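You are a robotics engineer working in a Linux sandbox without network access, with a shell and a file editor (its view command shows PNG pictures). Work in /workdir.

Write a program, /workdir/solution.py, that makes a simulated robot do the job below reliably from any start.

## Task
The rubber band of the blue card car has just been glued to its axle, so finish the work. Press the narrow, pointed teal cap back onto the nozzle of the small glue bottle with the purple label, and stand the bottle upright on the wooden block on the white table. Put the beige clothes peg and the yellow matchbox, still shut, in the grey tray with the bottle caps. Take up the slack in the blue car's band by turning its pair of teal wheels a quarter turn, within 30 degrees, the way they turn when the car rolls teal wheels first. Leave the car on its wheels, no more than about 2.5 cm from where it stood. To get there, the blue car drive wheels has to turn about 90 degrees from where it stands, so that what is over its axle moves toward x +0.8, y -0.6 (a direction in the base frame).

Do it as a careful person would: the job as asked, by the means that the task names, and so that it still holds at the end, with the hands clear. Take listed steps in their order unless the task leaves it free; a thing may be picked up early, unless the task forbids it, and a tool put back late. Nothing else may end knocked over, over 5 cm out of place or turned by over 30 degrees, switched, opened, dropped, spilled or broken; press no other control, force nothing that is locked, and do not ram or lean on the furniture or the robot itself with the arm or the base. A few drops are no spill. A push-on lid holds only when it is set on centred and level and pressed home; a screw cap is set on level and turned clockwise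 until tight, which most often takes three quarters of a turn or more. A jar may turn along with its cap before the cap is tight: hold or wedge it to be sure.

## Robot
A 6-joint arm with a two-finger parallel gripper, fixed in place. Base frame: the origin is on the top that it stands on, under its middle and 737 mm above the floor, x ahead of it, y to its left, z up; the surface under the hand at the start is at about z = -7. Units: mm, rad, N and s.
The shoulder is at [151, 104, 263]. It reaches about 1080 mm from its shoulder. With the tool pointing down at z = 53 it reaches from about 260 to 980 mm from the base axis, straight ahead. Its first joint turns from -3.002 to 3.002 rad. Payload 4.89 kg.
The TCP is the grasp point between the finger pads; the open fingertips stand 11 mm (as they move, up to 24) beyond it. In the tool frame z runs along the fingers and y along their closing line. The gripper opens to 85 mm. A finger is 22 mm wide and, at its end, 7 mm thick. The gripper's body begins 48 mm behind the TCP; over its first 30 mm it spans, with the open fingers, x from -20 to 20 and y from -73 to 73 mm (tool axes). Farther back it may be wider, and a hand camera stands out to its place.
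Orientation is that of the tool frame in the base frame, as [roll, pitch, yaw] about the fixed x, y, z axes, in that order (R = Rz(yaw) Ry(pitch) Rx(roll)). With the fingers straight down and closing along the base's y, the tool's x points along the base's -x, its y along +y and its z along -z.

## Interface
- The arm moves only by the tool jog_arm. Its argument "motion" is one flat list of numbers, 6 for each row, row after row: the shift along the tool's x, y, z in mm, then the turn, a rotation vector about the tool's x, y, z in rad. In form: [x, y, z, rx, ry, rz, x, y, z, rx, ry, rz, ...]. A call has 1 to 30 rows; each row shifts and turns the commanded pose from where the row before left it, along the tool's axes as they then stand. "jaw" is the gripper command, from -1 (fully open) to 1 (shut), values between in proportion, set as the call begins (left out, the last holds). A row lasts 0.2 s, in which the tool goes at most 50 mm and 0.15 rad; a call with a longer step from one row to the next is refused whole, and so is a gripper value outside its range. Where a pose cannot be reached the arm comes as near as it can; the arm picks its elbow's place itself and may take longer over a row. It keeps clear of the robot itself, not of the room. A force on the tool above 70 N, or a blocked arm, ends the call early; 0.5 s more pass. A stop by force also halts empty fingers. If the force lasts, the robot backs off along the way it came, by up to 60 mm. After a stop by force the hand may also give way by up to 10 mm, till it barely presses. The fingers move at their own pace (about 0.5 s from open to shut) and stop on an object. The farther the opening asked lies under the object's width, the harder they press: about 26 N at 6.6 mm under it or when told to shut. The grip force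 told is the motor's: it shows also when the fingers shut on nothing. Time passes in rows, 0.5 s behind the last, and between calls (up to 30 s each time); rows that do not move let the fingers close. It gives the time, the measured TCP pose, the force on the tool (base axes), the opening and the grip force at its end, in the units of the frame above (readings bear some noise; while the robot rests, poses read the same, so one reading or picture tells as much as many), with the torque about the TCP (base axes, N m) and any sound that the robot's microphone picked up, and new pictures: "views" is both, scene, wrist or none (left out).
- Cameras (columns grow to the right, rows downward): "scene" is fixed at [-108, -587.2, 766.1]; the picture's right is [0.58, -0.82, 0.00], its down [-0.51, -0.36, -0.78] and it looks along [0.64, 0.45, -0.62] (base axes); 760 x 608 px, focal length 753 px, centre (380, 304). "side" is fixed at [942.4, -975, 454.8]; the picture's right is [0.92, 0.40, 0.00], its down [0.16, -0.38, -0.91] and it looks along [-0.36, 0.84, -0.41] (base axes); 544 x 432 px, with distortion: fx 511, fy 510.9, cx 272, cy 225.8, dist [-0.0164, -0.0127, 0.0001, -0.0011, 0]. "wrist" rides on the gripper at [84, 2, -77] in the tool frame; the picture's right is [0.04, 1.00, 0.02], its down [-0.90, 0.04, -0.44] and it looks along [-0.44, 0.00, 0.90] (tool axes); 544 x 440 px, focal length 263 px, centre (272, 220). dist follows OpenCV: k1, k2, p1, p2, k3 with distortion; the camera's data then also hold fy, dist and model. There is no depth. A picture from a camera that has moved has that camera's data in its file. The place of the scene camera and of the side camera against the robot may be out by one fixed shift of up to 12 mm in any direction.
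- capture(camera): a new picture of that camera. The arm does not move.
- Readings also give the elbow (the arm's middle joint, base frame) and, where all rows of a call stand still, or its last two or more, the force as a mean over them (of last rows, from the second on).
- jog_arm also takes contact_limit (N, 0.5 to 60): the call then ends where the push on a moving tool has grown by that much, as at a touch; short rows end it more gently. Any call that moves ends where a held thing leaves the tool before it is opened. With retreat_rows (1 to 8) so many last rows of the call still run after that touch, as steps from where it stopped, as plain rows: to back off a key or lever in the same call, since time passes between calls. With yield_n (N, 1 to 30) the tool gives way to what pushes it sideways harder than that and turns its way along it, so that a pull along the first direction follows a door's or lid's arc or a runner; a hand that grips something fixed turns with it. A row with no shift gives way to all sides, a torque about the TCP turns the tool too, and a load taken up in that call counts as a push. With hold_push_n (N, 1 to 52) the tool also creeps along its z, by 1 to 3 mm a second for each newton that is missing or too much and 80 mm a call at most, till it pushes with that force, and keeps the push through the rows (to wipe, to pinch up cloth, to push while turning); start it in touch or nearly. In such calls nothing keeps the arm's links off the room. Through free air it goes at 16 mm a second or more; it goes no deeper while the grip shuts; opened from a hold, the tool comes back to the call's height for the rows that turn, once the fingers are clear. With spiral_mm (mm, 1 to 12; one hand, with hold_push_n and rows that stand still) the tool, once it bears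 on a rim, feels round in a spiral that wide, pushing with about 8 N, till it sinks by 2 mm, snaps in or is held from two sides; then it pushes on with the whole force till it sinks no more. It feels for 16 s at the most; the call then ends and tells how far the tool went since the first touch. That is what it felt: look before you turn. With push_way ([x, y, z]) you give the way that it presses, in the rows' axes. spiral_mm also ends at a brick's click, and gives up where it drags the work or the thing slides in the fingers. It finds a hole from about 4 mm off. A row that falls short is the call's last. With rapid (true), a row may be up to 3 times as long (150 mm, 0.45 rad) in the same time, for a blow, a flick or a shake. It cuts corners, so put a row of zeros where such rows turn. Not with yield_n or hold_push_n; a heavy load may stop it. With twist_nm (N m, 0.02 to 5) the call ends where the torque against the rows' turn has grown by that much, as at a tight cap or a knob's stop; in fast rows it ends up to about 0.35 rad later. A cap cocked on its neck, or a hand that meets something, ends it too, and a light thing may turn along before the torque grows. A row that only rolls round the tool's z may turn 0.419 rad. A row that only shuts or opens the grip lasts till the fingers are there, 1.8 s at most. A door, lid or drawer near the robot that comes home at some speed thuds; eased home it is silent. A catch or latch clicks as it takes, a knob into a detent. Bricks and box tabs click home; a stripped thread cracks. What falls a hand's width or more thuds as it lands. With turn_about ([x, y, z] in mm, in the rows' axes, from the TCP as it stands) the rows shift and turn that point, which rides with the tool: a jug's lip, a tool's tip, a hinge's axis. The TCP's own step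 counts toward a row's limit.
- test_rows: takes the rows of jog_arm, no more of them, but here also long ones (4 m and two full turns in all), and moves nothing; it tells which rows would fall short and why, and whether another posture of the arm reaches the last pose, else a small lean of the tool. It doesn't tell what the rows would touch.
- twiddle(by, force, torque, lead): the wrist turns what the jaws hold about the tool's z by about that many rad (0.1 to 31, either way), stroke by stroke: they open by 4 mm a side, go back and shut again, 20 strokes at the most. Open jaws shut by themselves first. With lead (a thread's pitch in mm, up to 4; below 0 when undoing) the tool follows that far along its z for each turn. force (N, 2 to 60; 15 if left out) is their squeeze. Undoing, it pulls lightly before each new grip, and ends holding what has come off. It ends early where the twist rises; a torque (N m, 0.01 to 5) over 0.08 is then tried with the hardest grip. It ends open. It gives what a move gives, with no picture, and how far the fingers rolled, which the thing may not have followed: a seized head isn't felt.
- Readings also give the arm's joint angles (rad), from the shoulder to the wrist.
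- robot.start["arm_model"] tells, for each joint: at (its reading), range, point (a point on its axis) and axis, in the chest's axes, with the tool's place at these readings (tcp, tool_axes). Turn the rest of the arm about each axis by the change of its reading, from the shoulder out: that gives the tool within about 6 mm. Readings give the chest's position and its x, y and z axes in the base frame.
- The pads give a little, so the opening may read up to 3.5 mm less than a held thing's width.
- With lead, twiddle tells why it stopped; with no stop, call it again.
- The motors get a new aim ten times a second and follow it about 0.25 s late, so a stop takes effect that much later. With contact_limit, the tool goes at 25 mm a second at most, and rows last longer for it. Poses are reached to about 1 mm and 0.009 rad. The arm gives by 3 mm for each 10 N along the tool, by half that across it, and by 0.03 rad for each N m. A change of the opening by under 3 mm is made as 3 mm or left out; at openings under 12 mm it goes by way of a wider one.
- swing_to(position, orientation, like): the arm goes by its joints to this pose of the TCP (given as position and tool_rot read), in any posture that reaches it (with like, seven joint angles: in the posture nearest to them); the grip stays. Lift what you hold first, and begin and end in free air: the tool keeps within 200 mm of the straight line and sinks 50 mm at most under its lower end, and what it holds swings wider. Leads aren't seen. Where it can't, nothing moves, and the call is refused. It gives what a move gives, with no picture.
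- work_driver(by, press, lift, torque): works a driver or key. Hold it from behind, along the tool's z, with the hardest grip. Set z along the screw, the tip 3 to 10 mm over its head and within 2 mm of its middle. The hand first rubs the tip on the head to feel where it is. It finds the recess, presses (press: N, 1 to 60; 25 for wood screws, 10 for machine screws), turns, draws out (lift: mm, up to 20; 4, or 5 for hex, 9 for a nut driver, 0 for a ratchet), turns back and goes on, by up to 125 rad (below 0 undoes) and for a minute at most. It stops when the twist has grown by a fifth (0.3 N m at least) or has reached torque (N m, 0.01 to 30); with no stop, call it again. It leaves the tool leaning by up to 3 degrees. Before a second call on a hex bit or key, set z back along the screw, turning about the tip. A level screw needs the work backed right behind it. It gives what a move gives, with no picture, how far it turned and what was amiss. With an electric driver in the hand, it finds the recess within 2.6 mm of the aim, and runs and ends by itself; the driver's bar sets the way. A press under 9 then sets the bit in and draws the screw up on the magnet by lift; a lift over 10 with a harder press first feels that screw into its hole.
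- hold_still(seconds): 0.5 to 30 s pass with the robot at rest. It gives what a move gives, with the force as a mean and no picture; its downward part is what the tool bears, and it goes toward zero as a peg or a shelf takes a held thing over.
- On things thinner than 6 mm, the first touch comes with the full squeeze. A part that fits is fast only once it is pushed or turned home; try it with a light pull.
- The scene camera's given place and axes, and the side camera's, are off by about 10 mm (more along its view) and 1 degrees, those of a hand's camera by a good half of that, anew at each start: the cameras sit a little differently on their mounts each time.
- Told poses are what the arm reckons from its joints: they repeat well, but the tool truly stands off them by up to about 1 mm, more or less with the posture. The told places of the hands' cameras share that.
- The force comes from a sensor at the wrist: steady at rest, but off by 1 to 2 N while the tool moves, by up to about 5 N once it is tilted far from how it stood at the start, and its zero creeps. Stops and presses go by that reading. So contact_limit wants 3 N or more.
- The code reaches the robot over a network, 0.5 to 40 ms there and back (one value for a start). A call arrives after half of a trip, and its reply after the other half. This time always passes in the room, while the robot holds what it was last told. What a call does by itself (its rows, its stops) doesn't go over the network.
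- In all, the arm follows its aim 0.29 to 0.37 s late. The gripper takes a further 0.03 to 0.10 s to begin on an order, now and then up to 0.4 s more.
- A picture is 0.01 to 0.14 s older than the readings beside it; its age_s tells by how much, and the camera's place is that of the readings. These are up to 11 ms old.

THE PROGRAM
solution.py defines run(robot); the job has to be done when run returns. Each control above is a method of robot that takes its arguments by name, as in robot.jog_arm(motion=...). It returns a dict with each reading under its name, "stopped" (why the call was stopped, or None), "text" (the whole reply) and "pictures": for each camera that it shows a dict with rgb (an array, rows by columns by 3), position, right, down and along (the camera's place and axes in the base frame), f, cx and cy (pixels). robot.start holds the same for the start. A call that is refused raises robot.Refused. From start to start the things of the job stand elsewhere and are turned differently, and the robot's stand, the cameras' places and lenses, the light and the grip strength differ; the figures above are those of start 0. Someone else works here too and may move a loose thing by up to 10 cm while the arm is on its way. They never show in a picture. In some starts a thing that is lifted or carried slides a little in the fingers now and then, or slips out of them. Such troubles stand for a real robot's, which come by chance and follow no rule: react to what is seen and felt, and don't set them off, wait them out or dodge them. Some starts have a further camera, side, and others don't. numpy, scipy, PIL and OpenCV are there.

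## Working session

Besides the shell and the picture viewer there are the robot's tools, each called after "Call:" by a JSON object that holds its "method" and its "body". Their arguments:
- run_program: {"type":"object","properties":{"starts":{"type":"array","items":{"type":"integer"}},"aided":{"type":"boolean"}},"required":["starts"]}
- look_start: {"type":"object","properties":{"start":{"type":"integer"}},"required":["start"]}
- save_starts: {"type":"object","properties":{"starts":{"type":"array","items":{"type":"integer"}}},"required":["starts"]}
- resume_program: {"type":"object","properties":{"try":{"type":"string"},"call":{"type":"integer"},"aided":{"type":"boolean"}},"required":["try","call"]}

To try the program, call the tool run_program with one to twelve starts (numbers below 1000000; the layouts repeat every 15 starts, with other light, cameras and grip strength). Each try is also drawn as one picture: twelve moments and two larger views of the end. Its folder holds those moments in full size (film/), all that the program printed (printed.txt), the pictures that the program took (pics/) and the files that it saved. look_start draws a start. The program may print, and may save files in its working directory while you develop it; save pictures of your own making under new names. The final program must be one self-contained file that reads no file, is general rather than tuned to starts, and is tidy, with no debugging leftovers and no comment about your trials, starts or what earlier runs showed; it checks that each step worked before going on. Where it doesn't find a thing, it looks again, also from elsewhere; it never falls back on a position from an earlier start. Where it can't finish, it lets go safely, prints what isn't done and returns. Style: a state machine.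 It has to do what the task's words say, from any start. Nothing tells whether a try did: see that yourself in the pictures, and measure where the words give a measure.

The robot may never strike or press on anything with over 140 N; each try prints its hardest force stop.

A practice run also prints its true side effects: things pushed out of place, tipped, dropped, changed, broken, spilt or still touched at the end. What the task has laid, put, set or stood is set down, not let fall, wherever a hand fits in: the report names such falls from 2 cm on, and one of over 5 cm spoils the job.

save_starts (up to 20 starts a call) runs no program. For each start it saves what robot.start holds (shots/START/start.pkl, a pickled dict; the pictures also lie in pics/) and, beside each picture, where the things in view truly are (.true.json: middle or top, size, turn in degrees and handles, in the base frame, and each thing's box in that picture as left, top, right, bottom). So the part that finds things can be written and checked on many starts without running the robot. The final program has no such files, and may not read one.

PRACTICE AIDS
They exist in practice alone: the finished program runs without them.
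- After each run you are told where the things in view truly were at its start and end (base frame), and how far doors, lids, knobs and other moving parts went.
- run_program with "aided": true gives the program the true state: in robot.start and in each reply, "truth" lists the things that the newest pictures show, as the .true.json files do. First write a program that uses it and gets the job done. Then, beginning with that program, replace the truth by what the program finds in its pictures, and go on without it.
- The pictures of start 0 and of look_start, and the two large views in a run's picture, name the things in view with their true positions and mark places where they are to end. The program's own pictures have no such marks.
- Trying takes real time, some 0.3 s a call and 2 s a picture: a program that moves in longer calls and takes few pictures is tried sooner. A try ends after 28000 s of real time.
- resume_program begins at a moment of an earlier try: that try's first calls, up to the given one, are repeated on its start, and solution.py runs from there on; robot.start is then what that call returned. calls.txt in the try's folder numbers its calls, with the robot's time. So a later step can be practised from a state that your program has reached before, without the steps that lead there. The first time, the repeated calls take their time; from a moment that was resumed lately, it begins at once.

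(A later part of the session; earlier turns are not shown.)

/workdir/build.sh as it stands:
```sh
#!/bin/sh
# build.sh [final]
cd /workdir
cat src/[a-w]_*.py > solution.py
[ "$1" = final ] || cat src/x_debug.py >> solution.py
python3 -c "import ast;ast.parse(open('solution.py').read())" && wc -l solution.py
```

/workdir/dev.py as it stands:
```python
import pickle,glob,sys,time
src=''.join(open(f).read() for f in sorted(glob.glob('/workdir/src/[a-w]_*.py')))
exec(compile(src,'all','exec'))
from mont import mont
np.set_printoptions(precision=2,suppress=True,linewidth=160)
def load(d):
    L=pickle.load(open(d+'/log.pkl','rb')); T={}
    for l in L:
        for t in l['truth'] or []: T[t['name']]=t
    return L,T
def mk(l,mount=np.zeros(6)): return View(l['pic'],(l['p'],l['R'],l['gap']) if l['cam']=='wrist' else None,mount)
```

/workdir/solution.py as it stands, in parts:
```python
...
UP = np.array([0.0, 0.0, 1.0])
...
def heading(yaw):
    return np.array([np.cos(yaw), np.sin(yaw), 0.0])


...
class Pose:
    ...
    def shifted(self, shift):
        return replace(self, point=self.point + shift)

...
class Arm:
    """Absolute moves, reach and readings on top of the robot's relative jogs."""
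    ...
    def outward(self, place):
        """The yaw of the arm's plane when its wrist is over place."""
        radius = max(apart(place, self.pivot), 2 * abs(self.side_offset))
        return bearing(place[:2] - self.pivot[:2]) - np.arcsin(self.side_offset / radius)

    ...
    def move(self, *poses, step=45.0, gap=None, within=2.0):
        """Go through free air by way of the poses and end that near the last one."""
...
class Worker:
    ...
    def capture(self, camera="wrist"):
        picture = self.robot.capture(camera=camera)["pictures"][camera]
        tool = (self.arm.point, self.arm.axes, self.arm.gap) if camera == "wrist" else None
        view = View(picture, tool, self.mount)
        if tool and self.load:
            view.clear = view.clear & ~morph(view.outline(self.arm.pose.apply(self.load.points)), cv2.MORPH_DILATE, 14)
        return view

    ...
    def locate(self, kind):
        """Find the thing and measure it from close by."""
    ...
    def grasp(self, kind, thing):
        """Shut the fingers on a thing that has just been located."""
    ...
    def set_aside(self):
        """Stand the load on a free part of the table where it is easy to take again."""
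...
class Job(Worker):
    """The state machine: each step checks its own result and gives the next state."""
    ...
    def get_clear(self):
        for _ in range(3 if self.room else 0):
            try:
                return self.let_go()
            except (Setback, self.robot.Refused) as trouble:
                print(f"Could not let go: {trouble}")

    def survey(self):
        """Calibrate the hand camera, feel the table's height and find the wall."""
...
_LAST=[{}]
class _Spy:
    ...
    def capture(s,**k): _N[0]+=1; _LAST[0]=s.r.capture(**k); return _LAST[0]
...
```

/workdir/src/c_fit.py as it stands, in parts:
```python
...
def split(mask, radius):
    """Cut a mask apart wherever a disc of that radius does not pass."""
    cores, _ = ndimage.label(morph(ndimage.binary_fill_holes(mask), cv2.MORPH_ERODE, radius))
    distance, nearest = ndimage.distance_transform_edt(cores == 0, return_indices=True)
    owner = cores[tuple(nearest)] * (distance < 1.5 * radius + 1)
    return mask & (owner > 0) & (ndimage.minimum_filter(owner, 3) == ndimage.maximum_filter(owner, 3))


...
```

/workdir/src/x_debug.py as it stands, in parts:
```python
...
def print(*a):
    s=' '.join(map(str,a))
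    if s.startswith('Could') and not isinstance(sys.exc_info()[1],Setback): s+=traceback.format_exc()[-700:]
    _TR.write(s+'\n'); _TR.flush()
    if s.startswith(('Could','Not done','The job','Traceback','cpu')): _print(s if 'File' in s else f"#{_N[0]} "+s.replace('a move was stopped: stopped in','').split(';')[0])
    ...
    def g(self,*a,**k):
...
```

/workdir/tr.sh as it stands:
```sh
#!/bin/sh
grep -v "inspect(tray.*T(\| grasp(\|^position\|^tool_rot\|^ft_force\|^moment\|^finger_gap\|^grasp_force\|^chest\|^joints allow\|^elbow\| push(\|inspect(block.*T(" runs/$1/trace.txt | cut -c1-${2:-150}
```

```bash
cd /workdir && for n in 170 216 258 302; do grep -B4 -A1 "^#$n " runs/020_start225/jogs.txt | cut -c1-135; echo; done; ./tr.sh 020_start240 160 | grep -v "^joint angles\|^mean force\|^stopped\|spot_in_tray(L(match" | sed -n 10,30p;  grep "inspect(block" runs/020_start240/trace.txt
```

```text
#166 t326.1 p[793.9,-370.9,19.1] r[3.14,0.0,-2.522] F[0.0,-0.3,-0.1] M[0.04,-0.01,0.0] g32.0 0.0  
#167 t327.4 p[793.9,-369.8,19.2] r[3.14,0.0,-2.522] F[0.06,-0.19,-0.08] M[0.03,-0.03,0.0] g25.2 0.2  
#168 t328.6 p[793.9,-369.8,19.1] r[3.14,0.0,-2.522] F[0.1,-0.18,-0.1] M[0.04,0.02,0.0] g18.0 0.0  
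#169 t329.9 p[793.9,-369.9,19.2] r[3.14,0.0,-2.522] F[0.11,-0.11,0.06] M[0.02,0.02,0.0] g14.8 89.8  
#170 t335.9 p[790.3,-279.8,50.6] r[-3.141,-0.002,-2.522] F[-0.6,-1.0,0.0] M[0.15,-0.1,-0.01] g0.0 68.4  stopped in row 5: the held thin
#171 t337.1 p[790.3,-279.6,50.9] r[3.14,0.0,-2.522] F[-0.13,-0.77,-0.08] M[0.08,-0.05,-0.01] g0.0 68.1  

#212 t426.0 p[837.1,-216.9,19.2] r[-3.14,0.0,-3.084] F[-0.3,-0.2,-0.1] M[0.02,-0.04,0.0] g32.5 0.0  
#213 t427.0 p[837.1,-216.9,19.2] r[-3.14,0.0,-3.084] F[-0.15,-0.32,0.04] M[0.04,-0.02,0.0] g25.2 0.0  
#214 t428.3 p[837.1,-216.9,19.2] r[-3.14,0.0,-3.084] F[-0.13,-0.35,-0.01] M[0.06,-0.01,0.0] g18.4 0.5  
#215 t429.6 p[837.1,-216.9,19.2] r[-3.14,0.0,-3.084] F[-0.23,-0.33,0.13] M[0.01,-0.02,0.0] g14.8 89.8  
#216 t436.0 p[800.0,-130.8,48.0] r[3.14,0.001,-3.082] F[0.0,-0.7,-0.4] M[0.11,-0.02,0.0] g0.0 64.7  stopped in row 8: the held thing le
#217 t437.3 p[800.0,-130.9,48.0] r[3.136,0.0,-3.084] F[0.08,-0.59,-0.32] M[0.05,0.02,0.0] g0.0 64.2  

#251 t520.4 p[531.7,234.2,178.9] r[-3.14,0.249,-2.412] F[0.4,0.6,-0.6] M[-0.08,0.03,0.01] g85.2 0.1  
#252 t525.2 p[920.6,-138.5,270.9] r[-3.142,0.099,-2.155] F[0.2,-0.3,-1.0] M[0.05,0.0,-0.01] g85.2 0.0  
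#255 t532.2 p[325.8,439.4,189.4] r[3.141,0.276,-1.885] F[0.6,0.1,-0.6] M[0.01,0.05,0.03] g85.2 0.0  
#256 t537.1 p[-76.9,831.4,190.4] r[3.138,0.4,-1.702] F[0.18,0.52,-0.23] M[0.03,0.02,0.04] g85.2 0.0  
#258 t539.8 p[-126.3,868.2,158.5] r[3.106,0.491,-2.513] F[3.0,-2.3,-0.3] M[0.03,0.17,0.18] g81.9 0.0  stopped in row 11: the force on t
#259 t541.0 p[-124.2,867.1,163.9] r[-3.131,0.494,-2.487] F[6.8,-6.4,-5.8] M[0.31,0.0,0.45] g81.9 0.0  

#298 t634.6 p[876.6,-191.7,19.4] r[3.138,0.0,-3.045] F[0.1,-0.5,-0.1] M[0.08,0.01,0.01] g32.0 0.1  
#299 t635.9 p[876.5,-191.6,19.4] r[-3.137,0.0,-3.046] F[0.06,-0.71,-0.06] M[0.12,-0.02,0.01] g25.2 0.5  
#300 t637.1 p[876.5,-191.6,19.4] r[-3.137,0.0,-3.046] F[0.01,-0.73,-0.04] M[0.09,-0.01,0.0] g18.4 0.1  
#301 t638.4 p[876.5,-191.6,19.4] r[-3.137,0.0,-3.046] F[0.09,-0.71,0.08] M[0.09,-0.02,-0.01] g14.8 89.6  
#302 t648.2 p[538.6,306.6,55.4] r[-3.138,0.0,-2.726] F[0.2,-0.7,-0.2] M[0.11,0.01,0.0] g0.0 68.1  stopped in row 28: the held thing lef
#303 t649.4 p[538.8,306.4,55.4] r[-3.14,0.002,-2.726] F[0.27,-0.79,-0.11] M[0.1,-0.02,0.01] g0.0 67.9  

[153|20] press_cap() -> State.STAND_BOTTLE at [ 530.5 -457.6  128.6] F[ 0.   1.1 -0.3] g0.0 ['heard: snap']
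[153 #72] stand_bottle()
  [167|24] inspect(bottle, [ 530.2 -457.7   -7.2]) -> T([ 530.6 -456.4   -7.1] y0 s0.974 m0.51 w21.4)
  [167|24] plan_grasp -> (-1.74, (P([ 530.6 -456.4   30.8] y-105 p0.00), 41.42, 21.42))
Could not stand the bottle on the block: the bottle slipped out of the fingers
[184 #89] let_go()
[187 #91] stand_bottle()
  [207|31] inspect(bottle, [ 598.6 -425.4   -7.1]) -> T([ 597.6 -435.6   -6.7] y0 s0.938 m1.66 w20.6)
  [207|31] plan_grasp -> (4.07, (P([ 597.6 -435.6   31.2] y-135 p0.00), 40.63, 20.63))
  [232|33] touch_down(P([ 631.3 -398.9   52.4] y-46 p-0.00)) -> 0.62 at [ 631.5 -399.5   53. ] F[0.2 0.2 0.6] g21.2 
[235 #118] stand_bottle()
  [248|37] inspect(bottle, [ 631.4 -399.4   14.5]) -> T([ 630.3 -398.9   14.1] y0 s0.932 m0.69 w20.5)
[248 #126] stow(peg)
  [331|43] inspect(peg, [ 959.1 -366.4   -7.1]) -> T([ 945.2 -370.2   -7.1] y-145 s0.951 m0.80 w14.5)
  [331|43] plan_grasp -> (3.05, (P([ 935.2 -377.    22. ] y35 p0.30), 23.45, 14.45))
Could not put the peg in the tray: the peg has moved
[334 #166] let_go()
[337 #167] stow(peg)
  [366|48] inspect(peg, [ 945.2 -370.2   -7.1]) -> T([ 881.8 -431.    -7.1] y179 s0.957 m0.87 w14.5)
  [373|50] inspect(peg, [ 881.8 -431.    -7.1]) -> T([ 882.  -430.8   -7.1] y179 s0.948 m0.80 w14.4)
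  [373|50] plan_grasp -> (-0.42, (P([ 874.6 -430.6   20.7] y-1 p0.10), 32.42, 14.42))
  [86|14] inspect(block, [ 606.7 -424.7   -7.1]) -> T([ 599.5 -425.8   -7.1] y141 s0.957 m0.59 w66.0)
  [160|22] inspect(block, [ 599.5 -425.8   -7.1]) -> T([ 599.6 -426.    -7.1] y141 s0.956 m0.57 w66.0)
  [194|27] inspect(block, [ 599.6 -426.    -7.1]) -> T([ 631.  -398.7   -7.1] y137 s0.955 m0.63 w65.9)
  [200|29] inspect(block, [ 631.  -398.7   -7.1]) -> T([ 631.2 -398.9   -7.2] y137 s0.954 m0.67 w65.8)
  [242|35] inspect(block, [ 631.2 -398.9   -7.2]) -> T([ 631.3 -399.2   -7.2] y137 s0.956 m0.69 w65.9)
```

```bash
cd /workdir && cat > tab.py <<'EOF'
import glob,re,sys,os
for d in sorted(sum([glob.glob('runs/'+p) for p in sys.argv[1:]],[])):
    if not os.path.exists(d+'/trace.txt'): continue
    f=''
    if os.path.exists(d+'/jogs.txt'): f=max(float(re.search(r' g\S+ (\S+)',l)[1]) for l in open(d+'/jogs.txt'))
    out=[];cur=None
    for l in open(d+'/trace.txt'):
        m=re.search(r' grasp\((\w+).* g([\d.]+)',l)
        if m: cur=m[1]; out.append(f"{cur[:3]}")
        m=re.search(r'touch_down.*-> (\S+) .* g([\d.]+)',l)
        if m and float(m[2])>3: out[-1]+=f"{float(m[1]):+.0f}"
        if l.startswith('Could'):
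            out.append('<'+('LEFT' if 'left the tool' in l else 'SLIP' if 'slipped' in l else 'FORCE' if 'passed its limit' in l else 'moved' if 'has moved' in l else l.split(': ')[1][:22].strip())+'>')
    print(d[5:].replace('_start',' '),f,' '.join(out))
EOF
python3 tab.py '01[2-9]*' '02*'; grep -B6 -A1 "^#89 " runs/020_start240/jogs.txt | cut -c1-135
```

```text
012 31  <the arm did not get wh> <the arm did not get wh>
012 32  cap+6 bot+1 peg-0 mat-0 <the tray is nowhere to> <a pose is out of reach> <a pose is out of reach> car
012 34  cap+3 bot+1 peg+0 <moved> peg+0 mat+0 car
012 35  cap <LEFT> cap-0 cap+2 bot+1 peg <LEFT> peg+0 mat+2 <the arm did not get wh> <the arm did not get wh> <the arm did not get wh> <the arm did not get wh> <the arm did not get wh> <the arm did not get wh> <the arm did not get wh> <the arm did not get wh> <the arm did not get wh> <the arm did not get wh> <the arm did not get wh> <the arm did not get wh> car
012 36  cap+4 bot+0 peg+0 peg+0 mat-0 car
012 37  cap+2 bot+0 peg <LEFT> peg+14 <the peg did not come t>+3 peg+0 mat+0 car
013 38  cap+4 bot+1 peg+0 mat+1 car
013 39  cap+2 cap+2 bot+1 peg <LEFT> peg-0 mat+8 <the matchbox did not c>+9 mat+5 car
013 40  cap+3 bot+0 peg-0 mat-0 car
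013 41  cap+3 bot+1 peg+0 <the matchbox is nowher> <the matchbox is nowher> <the matchbox is nowher> <the matchbox is nowher> car
013 42  cap+7 bot+4 peg-0 mat-1 car
013 43  cap+4 bot <LEFT> bot+1 peg+1 mat+5 car
013 44  cap+4 bot+1 peg+1 mat-0 mat+0 car
013 46  cap+3 bot+1 <moved> peg-1 mat-0 car
016 39 25.4 cap+3 bot-0 peg-1 mat+8 <the matchbox did not c>+8 mat+2 car
017 210 94.1 cap+3 bot+0 <the fingers did not ge> peg+0 peg+4 mat-1 car
017 212 68.2 cap+5 bot-0 peg+5 mat-0 car
017 213 46.2 cap+7 bot+0 peg+1 peg+0 mat+0 car
017 215 83.1 cap+4 bot+0 peg+10 mat-0 car
017 216 81.2 cap+6 bot+0 peg+1 mat+0 car
017 218 23.2 cap+7 bot+0 peg+0 mat+0 car
017 219 30.3 cap <LEFT> cap <LEFT> cap+1 cap+7 bot+0 peg-0 mat-1 car
017 221 85.3 cap+5 bot+0 peg <LEFT> peg+0 mat-0 car
020 225 90.4 cap+4 bot+1 peg+4 peg <LEFT> peg <LEFT> <FORCE> peg <LEFT> mat-0 car
020 228 76.3 cap+4 bot <LEFT> bot+0 peg-0 peg-0 mat+1 car
020 240 60.3 cap+5 bot <SLIP> bot+1 <moved> peg-0 mat-0 car
020 243 21.3 cap+6 bot+1 peg+1 peg-0 mat+0 car
#83 t172.7 p[531.1,-455.8,95.3] r[3.142,0.002,1.312] F[0.1,-0.5,0.3] M[0.08,0.03,0.01] g41.2 0.0  
#84 t175.9 p[531.1,-457.0,30.0] r[-3.14,0.002,1.312] F[0.2,0.3,0.6] M[-0.04,0.02,0.03] g41.2 0.0  
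#85 t177.0 p[530.0,-456.7,30.5] r[3.142,-0.005,1.306] F[0.1,-0.2,-0.2] M[0.04,0.01,0.0] g41.2 0.0  
#86 t178.3 p[530.4,-455.9,30.6] r[3.142,-0.003,1.306] F[0.55,-0.28,-0.2] M[0.03,0.07,0.01] g34.5 0.0  
#87 t179.6 p[530.4,-455.9,30.6] r[3.142,-0.003,1.306] F[0.56,-0.37,-0.21] M[0.06,0.1,0.02] g27.3 0.1  
#88 t180.9 p[530.4,-455.9,30.6] r[3.142,-0.003,1.306] F[0.3,-0.51,0.11] M[0.11,0.01,0.03] g21.2 59.7  
#89 t184.1 p[598.7,-425.4,77.7] r[-3.138,-0.003,2.276] F[-0.1,0.7,-0.2] M[-0.11,-0.04,0.01] g14.5 59.8  
#90 t185.3 p[598.6,-425.4,77.7] r[-3.14,-0.003,2.276] F[-0.02,0.71,-0.43] M[-0.11,-0.04,0.01] g14.5 59.8  
```

```bash
cd /workdir && cat > exp_grip.py <<'EOF'
NAMES={'peg':'beige clothes peg','cap':'instant glue cap','bottle':'instant glue bottle','matchbox':'matchbox'}
def run(robot):
    job=Job(_Spy(robot)); arm=job.arm; job.survey()
    sg=Arm.set_gap
    def rel(kind):
        job.capture()
        for t in _LAST[0].get('truth',[]):
            if t['name']==NAMES[kind]: return (np.array(t['middle'])-arm.point)@arm.axes
    for kind,under in (('peg',2.5),('peg',2.5),('peg',30),('peg',2.5),('peg',30),('cap',3),('cap',30),('matchbox',2.5),('bottle',2.5)):
      try:
        th=job.locate(kind)
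        def set_gap(self,g):
            if g<th.size[1]-5:
                g=th.size[1]+4.5; s=''
                while True:
                    sg(self,g); s+=f" {g:.1f}:{self.gap}/{self.reading['grasp_force']}"
                    if self.gap-g>under-1.5 or g<=0: break
                    g=max(g-3.1,0)
                _print(kind,s)
            else: sg(self,g)
        Arm.set_gap=set_gap
        try: job.grasp(kind,th)
        finally: Arm.set_gap=sg
        p=arm.pose; o=heading(arm.outward(p.point)); s=str(rel(kind))
        for i in range(3):
            arm.move(p.shifted(28*UP-10*o),p.shifted(28*UP-80*o),p.shifted(28*UP-10*o),p.shifted(28*UP-80*o),step=20)
            s+=f" {rel(kind)}"
        _print('  ',s)
        job.set_aside()
      except Exception as e: _print('  ',kind,under,str(e)[:70]); job.get_clear()
    pickle.dump(_LOG,open('log.pkl','wb'))
EOF
./build.sh; cat exp_grip.py >> solution.py
```

```text
1728 solution.py
```

Call:
{"method": "run_program", "body": {"starts": [225,215], "aided": true}}

```text
start 225: the program ran to its end; ended at 410 s after 247 calls; force stops 0; side effects: none; picture: runs/021_start225/film.png
truly, at the start (base frame, mm): instant glue bottle middle [531.0, -457.0, 26.0], turned 66.0 degrees; wooden block top top [600.0, -426.0, 15.0], turned -34.0 degrees; beige clothes peg middle [948.0, -373.0, -2.0], turned -146.0 degrees; cap tray middle [427.0, 400.0, 3.0], turned 137.0 degrees; matchbox middle [696.0, -196.0, 1.0], turned -161.0 degrees; blue car drive wheels middle [524.0, -103.0, 7.0], turned to -0.0 degrees (shut 0.0, open 360.0); instant glue cap middle [387.0, -262.0, 7.0], turned -79.0 degrees; wooden block middle [600.0, -426.0, 4.0], turned -40.0 degrees
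truly, at the end (base frame, mm): instant glue bottle middle [531.0, -457.0, 26.0], turned 66.0 degrees; wooden block top top [600.0, -426.0, 15.0], turned -34.0 degrees; beige clothes peg middle [800.0, -369.0, -2.0], turned -120.0 degrees; cap tray middle [427.0, 400.0, 3.0], turned 137.0 degrees; matchbox middle [684.0, -191.0, 1.0], turned -161.0 degrees; blue car drive wheels middle [524.0, -103.0, 7.0], turned to -0.0 degrees (shut 0.0, open 360.0); wooden block middle [600.0, -426.0, 4.0], turned -40.0 degrees; matchstick middle [664.0, -267.0, -6.0], turned -66.0 degrees; matchstick middle [695.0, -274.0, -6.0], turned -25.0 degrees; instant glue cap middle [444.0, -207.0, 7.0], turned -79.0 degrees; jaw of the beige clothes peg middle [791.0, -367.0, -2.0], turned to -0.0 degrees (shut 0.0, open 20.0); matchbox tray middle [684.0, -191.0, -2.0], slid to 0.0 (shut 0.0, open 42.0); rubber band middle [511.0, -88.0, 10.0]; hot glue stick middle [878.0, -316.0, -3.0], turned -134.0 degrees; rubber band car middle [492.0, -79.0, 10.0], turned -40.0 degrees; awl middle [889.0, -517.0, 3.0], turned -28.0 degrees
truly, parts that move: blue car drive wheels turns from 0 (shut) to 360 (open) degrees: -0 at the start, -0 to -0 on the way, -0 at the end; blue car front wheels turns from 0 (shut) to 360 (open) degrees: -0 at the start, -0 to -0 on the way, -0 at the end; matchbox tray slides from 0 (shut) to 42 (open) mm: 0 at the start, 0 to 0 on the way, 0 at the end; glue gun switch slides from 0 (shut) to 12 (open) mm: 0 at the start, 0 to 0 on the way, 0 at the end; jaw of the beige clothes peg turns from 0 (shut) to 20 (open) degrees: -0 at the start, -0 to 1.9 on the way, -0 at the end; glue gun trigger slides from 0 (shut) to 11 (open) mm: -0 at the start, -0 to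 -0 on the way, -0 at the end; jaw of the red clothes peg turns from 0 (shut) to 20 (open) degrees: -0 at the start, -0 to -0 on the way, -0 at the end; yellow car front wheels turns from 0 (shut) to 360 (open) degrees: -0 at the start, -0 to -0 on the way, -0 at the end
peg  18.7:19.6/0.1 15.6:15.6/0.0 12.5:14.5/23.0
   peg 2.5 'middle'
peg  18.9:18.4/0.1 15.8:15.1/0.5 12.7:15.1/15.2
   peg 2.5 'middle'
peg  18.9:18.4/0.0 15.8:15.6/0.0 12.7:15.1/13.4 9.6:14.8/47.1 6.5:14.8/90.0 3.4:14.8/90.1 0.3:14.8/89.8 0.0:14.8/89.7
   peg 30 'middle'
peg  18.9:18.4/0.0 15.8:15.1/0.0 12.7:15.1/15.8
   peg 2.5 'middle'
peg  18.9:18.4/0.5 15.8:15.6/0.0 12.7:15.1/13.9 9.6:14.8/47.1 6.5:14.8/89.4 3.4:14.8/89.7 0.3:14.8/89.2 0.0:14.8/89.8
   peg 30 'middle'
cap  19.8:21.2/0.0 16.7:17.2/0.1 13.6:14.8/10.9 10.5:14.8/30.0
   cap 3 'middle'
cap  19.9:20.7/0.1 16.8:16.8/0.1 13.7:15.6/21.4 10.6:15.1/41.7 7.5:15.1/90.0 4.4:15.1/89.5 1.3:15.1/89.8 0.0:15.1/89.8
   cap 30 'middle'
matchbox  39.4:38.8/0.1 36.3:36.0/0.0 33.2:35.5/18.6
   matchbox 2.5 'middle'
bottle  25.6:26.9/0.5
   bottle 2.5 the fingers did not get the bottle

start 215: the program ran to its end; ended at 405 s after 249 calls; force stops 0; side effects: none; picture: runs/021_start215/film.png
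truly, at the start (base frame, mm): instant glue bottle middle [661.0, -112.0, 31.0], turned 93.0 degrees; wooden block top top [801.0, -35.0, 20.0], turned 1.0 degrees; beige clothes peg middle [751.0, 49.0, 5.0], turned -174.0 degrees; cap tray middle [194.0, 519.0, 9.0], turned -14.0 degrees; matchbox middle [964.0, 144.0, 7.0], turned -43.0 degrees; blue car drive wheels middle [565.0, 179.0, 13.0], turned to 0.0 degrees (shut 0.0, open 360.0); pierced orange bottle cap middle [408.0, 333.0, 5.0], turned 42.0 degrees; blue car front wheels middle [488.0, 181.0, 14.0], turned to 0.0 degrees (shut 0.0, open 360.0); rubber band car middle [526.0, 180.0, 15.0], turned -5.0 degrees; wheel and axle middle [332.0, 286.0, 30.0], turned -5.0 degrees; rubber band middle [546.0, 183.0, 16.0]; pierced green bottle cap middle [386.0, 390.0, 5.0], turned 21.0 degrees; wheel and axle middle [328.0, 352.0, 30.0], turned 25.0 degrees; card offcut middle [290.0, 212.0, 1.0], turned 52.0 degrees; card offcut middle [277.0, 237.0, 1.0], turned 87.0 degrees; reed sleeve middle [263.0, 313.0, 2.0], turned -104.0 degrees
truly, at the end (base frame, mm): instant glue bottle middle [734.0, 84.0, 31.0], turned 93.0 degrees; wooden block top top [801.0, -35.0, 20.0], turned 1.0 degrees; beige clothes peg middle [637.0, 63.0, 5.0], turned 156.0 degrees; cap tray middle [194.0, 519.0, 9.0], turned -14.0 degrees; matchbox middle [911.0, 115.0, 7.0], turned -43.0 degrees; blue car drive wheels middle [565.0, 179.0, 13.0], turned to 0.0 degrees (shut 0.0, open 360.0); matchstick middle [731.0, 136.0, 1.0], turned -6.0 degrees; matchstick end middle [750.0, 134.0, 1.0], turned -6.0 degrees; matchstick middle [718.0, 145.0, 1.0], turned 49.0 degrees; matchstick end middle [730.0, 159.0, 1.0], turned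 49.0 degrees; jaw of the beige clothes peg middle [638.0, 72.0, 5.0], turned to -0.0 degrees (shut 0.0, open 20.0); matchstick end middle [776.0, 180.0, 1.0], turned -43.0 degrees; matchstick middle [762.0, 193.0, 1.0], turned -43.0 degrees; wooden block middle [801.0, -35.0, 10.0], turned -5.0 degrees; matchbox tray middle [911.0, 115.0, 4.0], slid to 0.0 (shut 0.0, open 41.0); rubber band middle [546.0, 183.0, 16.0]
truly, parts that move: blue car drive wheels turns from 0 (shut) to 360 (open) degrees: 0 at the start, 0 to 0 on the way, 0 at the end; blue car front wheels turns from 0 (shut) to 360 (open) degrees: 0 at the start, 0 to 0 on the way, 0 at the end; jaw of the beige clothes peg turns from 0 (shut) to 20 (open) degrees: -0 at the start, -0 to 1.2 on the way, -0 at the end; matchbox tray slides from 0 (shut) to 41 (open) mm: 0 at the start, 0 to 0 on the way, 0 at the end; glue gun trigger slides from 0 (shut) to 10 (open) mm: -0 at the start, -0 to -0 on the way, -0 at the end; jaw of the red clothes peg turns from 0 (shut) to 20 (open) degrees: -0 at the start, -0 to -0 on the way, -0 at the end; glue gun switch slides from 0 (shut) to 12 (open) mm: 0 at the start, 0 to 0 on the way, 0 at the end
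peg  19.3:18.4/0.0 16.2:15.6/0.0 13.1:13.6/5.0 10.0:13.6/31.9
   peg 2.5 'middle'
peg  19.2:18.8/0.0 16.1:15.6/0.0 13.0:15.2/14.1
   peg 2.5 'middle'
peg  19.3:18.8/0.1 16.2:15.9/0.4 13.1:15.9/24.0 10.0:15.6/46.8 6.9:15.6/82.8 3.8:15.6/83.2 0.7:15.6/82.8 0.0:15.6/83.0
   peg 30 'middle'
peg  19.1:19.2/0.1 16.0:15.9/0.1 12.9:15.6/19.0
   peg 2.5 'middle'
peg  19.2:19.2/0.1 16.1:15.9/0.0 13.0:15.2/19.6 9.9:15.2/44.9 6.8:15.2/83.1 3.7:15.2/82.8 0.6:15.2/82.6 0.0:15.2/82.1
   peg 30 'middle'
cap  19.2:20.8/0.0
   cap 3 the fingers did not get the cap
cap  19.3:18.4/0.4 16.2:15.2/0.0 13.1:15.2/17.0 10.0:15.2/43.1 6.9:15.2/82.4 3.8:15.2/82.6 0.7:15.2/83.1 0.0:15.2/82.6
   cap 30 'middle'
matchbox  38.4:38.0/0.1 35.3:35.2/0.0 32.2:34.0/12.4
   matchbox 2.5 'middle'
bottle  24.9:24.0/0.0 21.8:20.8/0.0 18.7:20.0/10.3
   bottle 2.5 'middle'
```

```bash
cd /workdir && python3 -c "
import json;d=json.load(open('shots/210/pics/000_wrist.true.json'));print(str(d)[:300])"
```

```text
{'time_s': 0.0, 'things': [{'name': 'instant glue bottle', 'centre': [530.0, -457.0, 26.0], 'size': [21.0, 21.0, 65.0], 'yaw': 66.0, 'tilt': 0, 'foot_top_z': [-7.0, 59.0], 'box': [200, 213, 218, 234]}, {'name': 'wooden block top', 'top': [600.0, -426.0, 15.0], 'size': [77.0, 58.0], 'yaw': -34.0}, {'
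```

```bash
cd /workdir && sed -i "s/return (np.array(t\['middle'\])-arm.point)@arm.axes/return np.r_[(np.array(t['centre'])-arm.point)@arm.axes,t.get('tilt',0)].round().astype(int)/; s/if self.gap-g>under-1.5 or g<=0: break/if (under<9 and self.reading['grasp_force']>10) or g<=0: break/; s/_print(kind,s)/_print(kind,s[-28:])/" exp_grip.py && ./build.sh && cat exp_grip.py >> solution.py
```

```text
1728 solution.py
```

Call:
{"method": "run_program", "body": {"starts": [225,215], "aided": true}}

```text
start 225: the program ran to its end; ended at 480 s after 285 calls; force stops 0; side effects: none; picture: runs/022_start225/film.png
truly, at the start (base frame, mm): instant glue bottle middle [531.0, -457.0, 26.0], turned 66.0 degrees; wooden block top top [600.0, -426.0, 15.0], turned -34.0 degrees; beige clothes peg middle [948.0, -373.0, -2.0], turned -146.0 degrees; cap tray middle [427.0, 400.0, 3.0], turned 137.0 degrees; matchbox middle [696.0, -196.0, 1.0], turned -161.0 degrees; blue car drive wheels middle [524.0, -103.0, 7.0], turned to -0.0 degrees (shut 0.0, open 360.0); instant glue cap middle [387.0, -262.0, 7.0], turned -79.0 degrees; wooden block middle [600.0, -426.0, 4.0], turned -40.0 degrees
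truly, at the end (base frame, mm): instant glue bottle middle [508.0, -255.0, 26.0], turned 65.0 degrees; wooden block top top [600.0, -426.0, 15.0], turned -34.0 degrees; beige clothes peg middle [753.0, -298.0, -2.0], turned -91.0 degrees; cap tray middle [427.0, 400.0, 3.0], turned 137.0 degrees; matchbox middle [621.0, -159.0, 1.0], turned -160.0 degrees; blue car drive wheels middle [524.0, -103.0, 7.0], turned to -0.0 degrees (shut 0.0, open 360.0); matchstick middle [553.0, -302.0, -6.0], turned -59.0 degrees; matchstick end middle [564.0, -319.0, -6.0], turned -59.0 degrees; matchbox tray middle [621.0, -159.0, -2.0], slid to 0.0 (shut 0.0, open 42.0); matchstick middle [664.0, -267.0, -6.0], turned -66.0 degrees; matchstick end middle [672.0, -285.0, -6.0], turned -66.0 degrees; instant glue cap middle [341.0, -204.0, 7.0], turned -87.0 degrees; rubber band car middle [492.0, -79.0, 10.0], turned -40.0 degrees; matchstick middle [695.0, -274.0, -6.0], turned -25.0 degrees; wooden block middle [600.0, -426.0, 4.0], turned -40.0 degrees; blue car front wheels middle [460.0, -55.0, 8.0], turned to -0.0 degrees (shut 0.0, open 360.0)
truly, parts that move: blue car drive wheels turns from 0 (shut) to 360 (open) degrees: -0 at the start, -0 to -0 on the way, -0 at the end; blue car front wheels turns from 0 (shut) to 360 (open) degrees: -0 at the start, -0 to -0 on the way, -0 at the end; matchbox tray slides from 0 (shut) to 42 (open) mm: 0 at the start, 0 to 0 on the way, 0 at the end; glue gun switch slides from 0 (shut) to 12 (open) mm: 0 at the start, 0 to 0 on the way, 0 at the end; jaw of the beige clothes peg turns from 0 (shut) to 20 (open) degrees: -0 at the start, -0 to 1.9 on the way, -0 at the end; glue gun trigger slides from 0 (shut) to 11 (open) mm: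 -0 at the start, -0 to -0 on the way, -0 at the end; jaw of the red clothes peg turns from 0 (shut) to 20 (open) degrees: -0 at the start, -0 to -0 on the way, -0 at the end
peg 15.6:15.6/0.1 12.5:14.5/23.4
   [-5 -4 26  0] [-5 -4 26  0] [-4 -4 26  0] [-5 -5 26  0]
peg 15.8:15.1/0.6 12.7:15.1/18.5
   peg 2.5 a move was stopped: stopped in row 6: the held thing left the tool; th
peg  0.3:14.8/89.5 0.0:14.8/89.4
   [ 5  5 21  0] [ 5  5 21  0] [ 5  5 21  0] [ 5  5 21  0]
peg 15.8:15.6/0.1 12.7:15.1/13.7
   [ 5  5 21  0] [ 5  5 24  6] [ 6  5 23 10] [ 8  5 22 14]
peg  0.3:14.8/89.7 0.0:14.8/89.9
   [ 5  5 21  0] [ 5  5 21  0] [ 7  5 22  0] [10  5 21  1]
cap 16.7:16.3/0.1 13.6:14.8/22.8
   cap 3 a move was stopped: stopped in row 4: the held thing left the tool; th
cap  1.2:14.8/89.5 0.0:14.8/89.4
   cap 30 a move was stopped: stopped in row 11: the held thing left the tool; t
matchbox 36.2:36.4/0.0 33.1:35.5/15.2
   [ 0 -1 18  0] [-1  0 18  1] [-1 -1 17  0] [-1  0 18  0]
bottle 19.5:20.7/4.0 16.4:20.7/35.9
   [0 1 5 0] [-1  0  5  0] [-1  0  5  0] [-1  1  4  0]

start 215: the program ran to its end; ended at 485 s after 298 calls; force stops 0; side effects: none; picture: runs/022_start215/film.png
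truly, at the start (base frame, mm): instant glue bottle middle [661.0, -112.0, 31.0], turned 93.0 degrees; wooden block top top [801.0, -35.0, 20.0], turned 1.0 degrees; beige clothes peg middle [751.0, 49.0, 5.0], turned -174.0 degrees; cap tray middle [194.0, 519.0, 9.0], turned -14.0 degrees; matchbox middle [964.0, 144.0, 7.0], turned -43.0 degrees; blue car drive wheels middle [565.0, 179.0, 13.0], turned to 0.0 degrees (shut 0.0, open 360.0); pierced orange bottle cap middle [408.0, 333.0, 5.0], turned 42.0 degrees; blue car front wheels middle [488.0, 181.0, 14.0], turned to 0.0 degrees (shut 0.0, open 360.0); rubber band car middle [526.0, 180.0, 15.0], turned -5.0 degrees; wheel and axle middle [332.0, 286.0, 30.0], turned -5.0 degrees; rubber band middle [546.0, 183.0, 16.0]; pierced green bottle cap middle [386.0, 390.0, 5.0], turned 21.0 degrees; wheel and axle middle [328.0, 352.0, 30.0], turned 25.0 degrees; card offcut middle [290.0, 212.0, 1.0], turned 52.0 degrees; card offcut middle [277.0, 237.0, 1.0], turned 87.0 degrees; reed sleeve middle [263.0, 313.0, 2.0], turned -104.0 degrees
truly, at the end (base frame, mm): instant glue bottle middle [591.0, 52.0, 31.0], turned 93.0 degrees; wooden block top top [801.0, -35.0, 20.0], turned 1.0 degrees; beige clothes peg middle [351.0, 111.0, 5.0], turned -175.0 degrees; cap tray middle [194.0, 519.0, 9.0], turned -14.0 degrees; matchbox middle [878.0, 130.0, 7.0], turned -43.0 degrees; blue car drive wheels middle [565.0, 179.0, 13.0], turned to 0.0 degrees (shut 0.0, open 360.0); rubber band middle [546.0, 183.0, 16.0]; rubber band car middle [526.0, 180.0, 15.0], turned -5.0 degrees; instant glue cap middle [430.0, 68.0, 13.0], turned -64.0 degrees; blue car front wheels middle [488.0, 181.0, 14.0], turned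 to 0.0 degrees (shut 0.0, open 360.0); matchstick middle [718.0, 145.0, 1.0], turned 49.0 degrees; matchstick middle [731.0, 136.0, 1.0], turned -6.0 degrees; matchstick end middle [730.0, 159.0, 1.0], turned 49.0 degrees; matchstick middle [762.0, 193.0, 1.0], turned -43.0 degrees; wooden block middle [801.0, -35.0, 10.0], turned -5.0 degrees; matchstick end middle [776.0, 180.0, 1.0], turned -43.0 degrees
truly, parts that move: blue car drive wheels turns from 0 (shut) to 360 (open) degrees: 0 at the start, 0 to 0 on the way, 0 at the end; blue car front wheels turns from 0 (shut) to 360 (open) degrees: 0 at the start, 0 to 0 on the way, 0 at the end; jaw of the beige clothes peg turns from 0 (shut) to 20 (open) degrees: -0 at the start, -0 to -0 on the way, -0 at the end; matchbox tray slides from 0 (shut) to 41 (open) mm: 0 at the start, 0 to 0 on the way, 0 at the end; glue gun trigger slides from 0 (shut) to 10 (open) mm: -0 at the start, -0 to -0 on the way, -0 at the end; jaw of the red clothes peg turns from 0 (shut) to 20 (open) degrees: -0 at the start, -0 to -0 on the way, -0 at the end; glue gun switch slides from 0 (shut) to 12 (open) mm: 0 at the start, 0 to 0 on the way, 0 at the end
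peg 13.1:14.0/4.3 10.0:14.0/29.8
   [-21  -5  31   0] [-20  -4  31   0] [-21  -5  31   0] [-21  -4  31   0]
peg 13.1:14.8/7.2 10.0:14.8/42.7
   [-14  -5  21   0] [-13  -4  21   0] [-14  -5  21   0] [-14  -5  21   0]
peg  0.7:15.2/82.8 0.0:15.2/82.4
   [-6 -5 21  0] [-6 -4 22  0] [-6 -4 21  0] [-6 -4 21  0]
peg 16.1:15.9/0.1 13.0:15.2/21.3
   peg 2.5 the arm did not get where it was sent
peg  0.7:15.2/82.7 0.0:15.2/83.3
   peg 30 the arm did not get where it was sent
cap 16.2:16.4/0.0 13.1:14.8/21.1
   [ 0  0 13  0] [ 0  0 13  0] [ 0  0 13  0] [ 0  0 13  0]
cap  0.7:14.4/83.1 0.0:14.4/82.9
   [ 0  1 14  0] [ 0  0 14  0] [ 0  0 14  0] [ 0  0 14  0]
matchbox 35.3:35.2/0.1 32.2:34.0/21.6
   [ 0  0 18  0] [-1  0 18  0] [-1  0 18  0] [-1  0 19  0]
bottle 18.8:20.0/8.1 15.7:20.0/35.1
   [0 0 6 0] [0 1 6 0] [0 0 6 0] [0 0 6 0]
```

```bash
cd /workdir && grep "inspect(\(peg\|cap\)\|^MOVE\|plan_grasp" runs/022_start225/trace.txt | cut -c1-130 | head -34; grep -B3 -A1 "held thin" runs/022_start225/jogs.txt | cut -c1-130 | head -6; grep -A3 "touch_down" runs/017_start215/trace.txt | grep -A2 "> 1[0-9]\.\|> 9\.[0-9]" | cut -c1-150
```

```text
[83|14] inspect(peg, [ 942.1 -363.3   -7.6]) -> T([ 944.7 -369.5   -7.6] y-145 s0.935 m0.85 w14.2)
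[83|14] plan_grasp -> (24.71, (P([ 947.2 -366.1   21.5] y23 p0.30), 36.97, 14.22))
[98|17] plan_grasp -> (3.58, (P([ 934.8 -376.4   21.5] y35 p0.30), 23.22, 14.22))
[141|24] inspect(peg, [ 797.3 -350.1   -7.2]) -> T([ 797.5 -349.9   -7.6] y-115 s0.947 m0.82 w14.4)
[141|24] plan_grasp -> (-1.38, (P([ 795.3 -354.4   19.2] y-115 p0.00), 32.39, 14.39))
MOVE P([ 730.1 -307.6   47.6] y-116 p-0.00) P([ 738.9 -314.3   47.5] y-116 p0.00) t: 154.7
[174|28] inspect(peg, [ 747.9 -318.3  -10.3]) -> T([ 779.8 -313.8   -7.6] y-92 s0.950 m0.81 w14.4)
[174|28] plan_grasp -> (-1.50, (P([ 779.7 -318.8   19.3] y-92 p0.00), 32.44, 14.44))
[223|35] inspect(peg, [ 748.8 -302.6   -7.8]) -> T([ 748.7 -302.4   -7.6] y-91 s0.948 m0.76 w14.4)
[223|35] plan_grasp -> (-1.50, (P([ 748.6 -307.4   19.2] y-91 p0.00), 32.40, 14.40))
[266|42] inspect(peg, [ 749.1 -302.    -6.7]) -> T([ 749.2 -299.9   -7.6] y-91 s0.944 m0.78 w14.4)
[266|42] plan_grasp -> (-1.50, (P([ 749.1 -304.9   19.2] y-91 p0.00), 32.35, 14.35))
[317|49] inspect(cap, [ 385.7 -261.4   -7.6]) -> T([ 386.2 -261.3   -7.5] y0 s0.959 m0.53 w15.3)
[317|49] plan_grasp -> (-1.99, (P([ 386.2 -261.3   20.6] y-60 p0.00), 35.34, 15.34))
MOVE P([ 343.2 -194.3   48.1] y-60 p0.01) P([ 364.2 -227.4   48.6] y-60 p0.01) t: 333.0
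[354|53] inspect(cap, [ 444.  -206.   -10.4]) -> T([ 382.2 -255.6   -7.5] y0 s0.947 m0.57 w15.2)
[360|55] inspect(cap, [ 382.2 -255.6   -7.5]) -> T([ 382.1 -255.8   -7.5] y0 s0.957 m0.53 w15.3)
[360|55] plan_grasp -> (-1.99, (P([ 382.1 -255.8   20.6] y-60 p0.00), 35.32, 15.32))
MOVE P([ 339.8 -188.9   48.4] y-60 p0.00) P([ 364.7 -227.7   48.9] y-60 p0.00) t: 387.0
[399|60] plan_grasp -> (-1.55, (P([ 695.5 -194.9   18.2] y20 p0.00), 52.82, 34.82))
[442|67] plan_grasp -> (-1.66, (P([ 530.4 -456.4   30.4] y-120 p0.00), 41.16, 21.16))
#73 t150.9 p[795.5,-353.6,19.5] r[3.142,0.0,1.124] F[-0.39,-0.34,-0.06] M[0.02,-0.05,-0.02] g18.0 0.1  
#74 t152.0 p[795.6,-353.6,19.6] r[3.142,0.0,1.124] F[-0.41,-0.29,0.24] M[0.03,-0.09,-0.01] g15.1 0.6  
#75 t153.0 p[795.5,-353.6,19.6] r[3.142,0.0,1.124] F[-0.38,-0.29,0.22] M[0.05,-0.04,-0.01] g15.1 18.5  
#77 t154.7 p[738.9,-314.3,47.5] r[3.138,0.0,1.124] F[0.4,-0.3,-0.4] M[0.05,0.05,0.01] g12.1 0.0  stopped in row 6: the held thing 
#78 t156.0 p[738.9,-314.3,47.4] r[-3.141,0.0,1.124] F[0.23,-0.41,-0.35] M[0.08,0.04,0.0] g12.1 0.1  
--
  [307|38] touch_down(P([161.9 524.4  30.1] y77 p-0.00)) -> 10.28 at [161.4 524.8  40.4] F[0.  0.3 0.8] g15.2 
[309 #156] stow(peg)
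  [315|40] inspect(tray, [195.1 519.3  -0.5]) -> T([194.  518.8  -0.5] y-14 s0.910 m1.01 w113.7)
```

```bash
cd /workdir && cat trays.py | head -30; for s in 215 212 210; do grep "spot_in_tray\|push(" runs/017_start$s/trace.txt | cut -c1-110; done
```

```text
from dev import *
# trays.py run:idx ...   (idx = second of the pair, default last tray pair)
ims=[]
for a in sys.argv[1:]:
    d,_,i=a.partition(':'); d=d if d.startswith('runs') else 'runs/'+d
    L,T=load(d); m=np.load(d+'/mount.npy'); R=pickle.load(open(d+'/room.pkl','rb'))
    idx=[k for k,l in enumerate(L) if l['tag']=='tray']
    if not idx: continue
    i=int(i) if i else idx[-1]
    V=[mk(L[k],m) for k in (i-1,i)]
    F=find('tray',V,R['table']); tr=(F or find('tray',[mk(L[k],m) for k in idx[:2]],R['table']))[0]
    g=np.stack([*np.meshgrid(np.arange(-125,125,.6),-np.arange(-90,90,.6)),np.full((300,417),14.)],-1)@turned(tr.yaw).T+tr.foot
    im=np.clip(V[1].sample(V[1].balanced,g)*210,0,255).astype(np.uint8); cv2.putText(im,a[-14:]+('' if F else ' NOT FOUND'),(5,15),0,0.5,(255,0,0),1)
    for c in find_bottle_caps(V,tr):
        p=tr.local(c.foot); cv2.circle(im,(int((p[0]+125)/.6),int((90-p[1])/.6)),3,(255,0,255),-1)
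    ims.append(im)
mont(ims,3,'v/t.png',1)
  [210|32] spot_in_tray(L(matchbox g33.7)) -> ([221.6 513.1   3.5], 1.20, -1.50)
  [225|32] push(T([239.6 479.1   3.5] y0 s0.910 m0.00 w27.3), [ 5. -8.  0.], [221.6 513.1   3.5]) -> None
  [236|32] push(T([184.6 496.1   3.5] y0 s0.910 m0.00 w27.3), [-8.  0.  0.], [221.6 513.1   3.5]) -> None
  [246|32] push(T([259.6 534.1   3.5] y0 s0.910 m0.00 w27.3), [6. 0. 0.], [221.6 513.1   3.5]) -> None
  [256|32] push(T([202.6 545.1   3.5] y0 s0.910 m0.00 w27.3), [-4. 10.  0.], [221.6 513.1   3.5]) -> None
  [262|34] spot_in_tray(L(matchbox g33.9)) -> ([220.1 512.8   3.5], 1.21, 6.50)
  [291|37] spot_in_tray(L(peg g15.2)) -> ([163.1 529.3   3.5], 1.34, -0.50)
  [322|42] spot_in_tray(L(matchbox g33.7)) -> ([222.5 512.5   3.5], 1.21, 5.89)
  [352|45] spot_in_tray(L(matchbox g34.0)) -> ([222.5 512.5   3.5], 1.21, 5.89)
  [206|32] spot_in_tray(L(matchbox g34.3)) -> ([509.5 272.8  -2.5], 0.79, -1.70)
  [221|32] push(T([513.  235.3  -2.5] y0 s0.927 m0.00 w27.8), [  0. -11.   0.], [509.5 272.8  -2.5]) -> None
  [231|32] push(T([470.  274.3  -2.5] y0 s0.927 m0.00 w27.8), [-9.  1.  0.], [509.5 272.8  -2.5]) -> None
  [242|32] push(T([554.  279.3  -2.5] y0 s0.927 m0.00 w27.8), [5. 3. 0.], [509.5 272.8  -2.5]) -> None
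  [252|32] push(T([506.  312.3  -2.5] y0 s0.927 m0.00 w27.8), [0. 9. 0.], [509.5 272.8  -2.5]) -> None
  [259|34] spot_in_tray(L(matchbox g34.2)) -> ([505.3 270.8  -2.5], 0.80, 6.70)
  [286|37] spot_in_tray(L(peg g14.0)) -> ([463.3 309.8  -2.5], 2.37, 2.70)
  [321|42] spot_in_tray(L(matchbox g34.5)) -> ([510.  266.8  -2.5], 1.45, 3.50)
  [347|45] spot_in_tray(L(matchbox g34.8)) -> ([510.  266.8  -2.5], 1.45, 3.50)
  [214|32] spot_in_tray(L(matchbox g35.4)) -> ([402.9 419.5  -3. ], 0.70, -1.50)
  [229|32] push(T([404.9 381.   -3. ] y0 s0.957 m0.00 w28.7), [ -1. -11.   0.], [402.9 419.5  -3. ]) -> None
  [239|32] push(T([445.9 416.   -3. ] y0 s0.957 m0.00 w28.7), [ 6. -4.  0.], [402.9 419.5  -3. ]) -> None
  [249|32] push(T([358.9 418.   -3. ] y0 s0.957 m0.00 w28.7), [-8.  0.  0.], [402.9 419.5  -3. ]) -> None
  [258|32] push(T([403.9 460.   -3. ] y0 s0.957 m0.00 w28.7), [0. 9. 0.], [402.9 419.5  -3. ]) -> None
  [266|34] spot_in_tray(L(matchbox g35.4)) -> ([406.6 419.7  -3. ], 0.69, 5.29)
  [318|39] spot_in_tray(L(matchbox g35.4)) -> ([406.  419.9  -3. ], 0.70, 5.10)
  [383|47] spot_in_tray(L(peg g14.7)) -> ([443.5 377.9  -3. ], 2.27, 2.50)
  [417|52] spot_in_tray(L(matchbox g35.6)) -> ([394.3 422.   -3. ], 0.31, 2.50)
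  [434|52] push(T([349.3 418.   -3. ] y0 s0.963 m0.00 w28.9), [-2. -2.  0.], [394.3 422.   -3. ]) -> None
  [443|52] push(T([405.3 468.   -3. ] y0 s0.963 m0.00 w28.9), [3. 4. 0.], [394.3 422.   -3. ]) -> None
  [450|54] spot_in_tray(L(matchbox g35.8)) -> ([394.5 421.8  -3. ], 2.40, 4.50)
  [479|57] spot_in_tray(L(matchbox g35.7)) -> ([391.5 429.3  -3. ], 1.22, 4.89)
```

```bash
cd /workdir && python3 trays.py 017_start215:33 017_start215:39 017_start215 017_start212:33 017_start212:39 017_start212 017_start210:38 017_start210:49 017_start210
```

```text
(no output)
```

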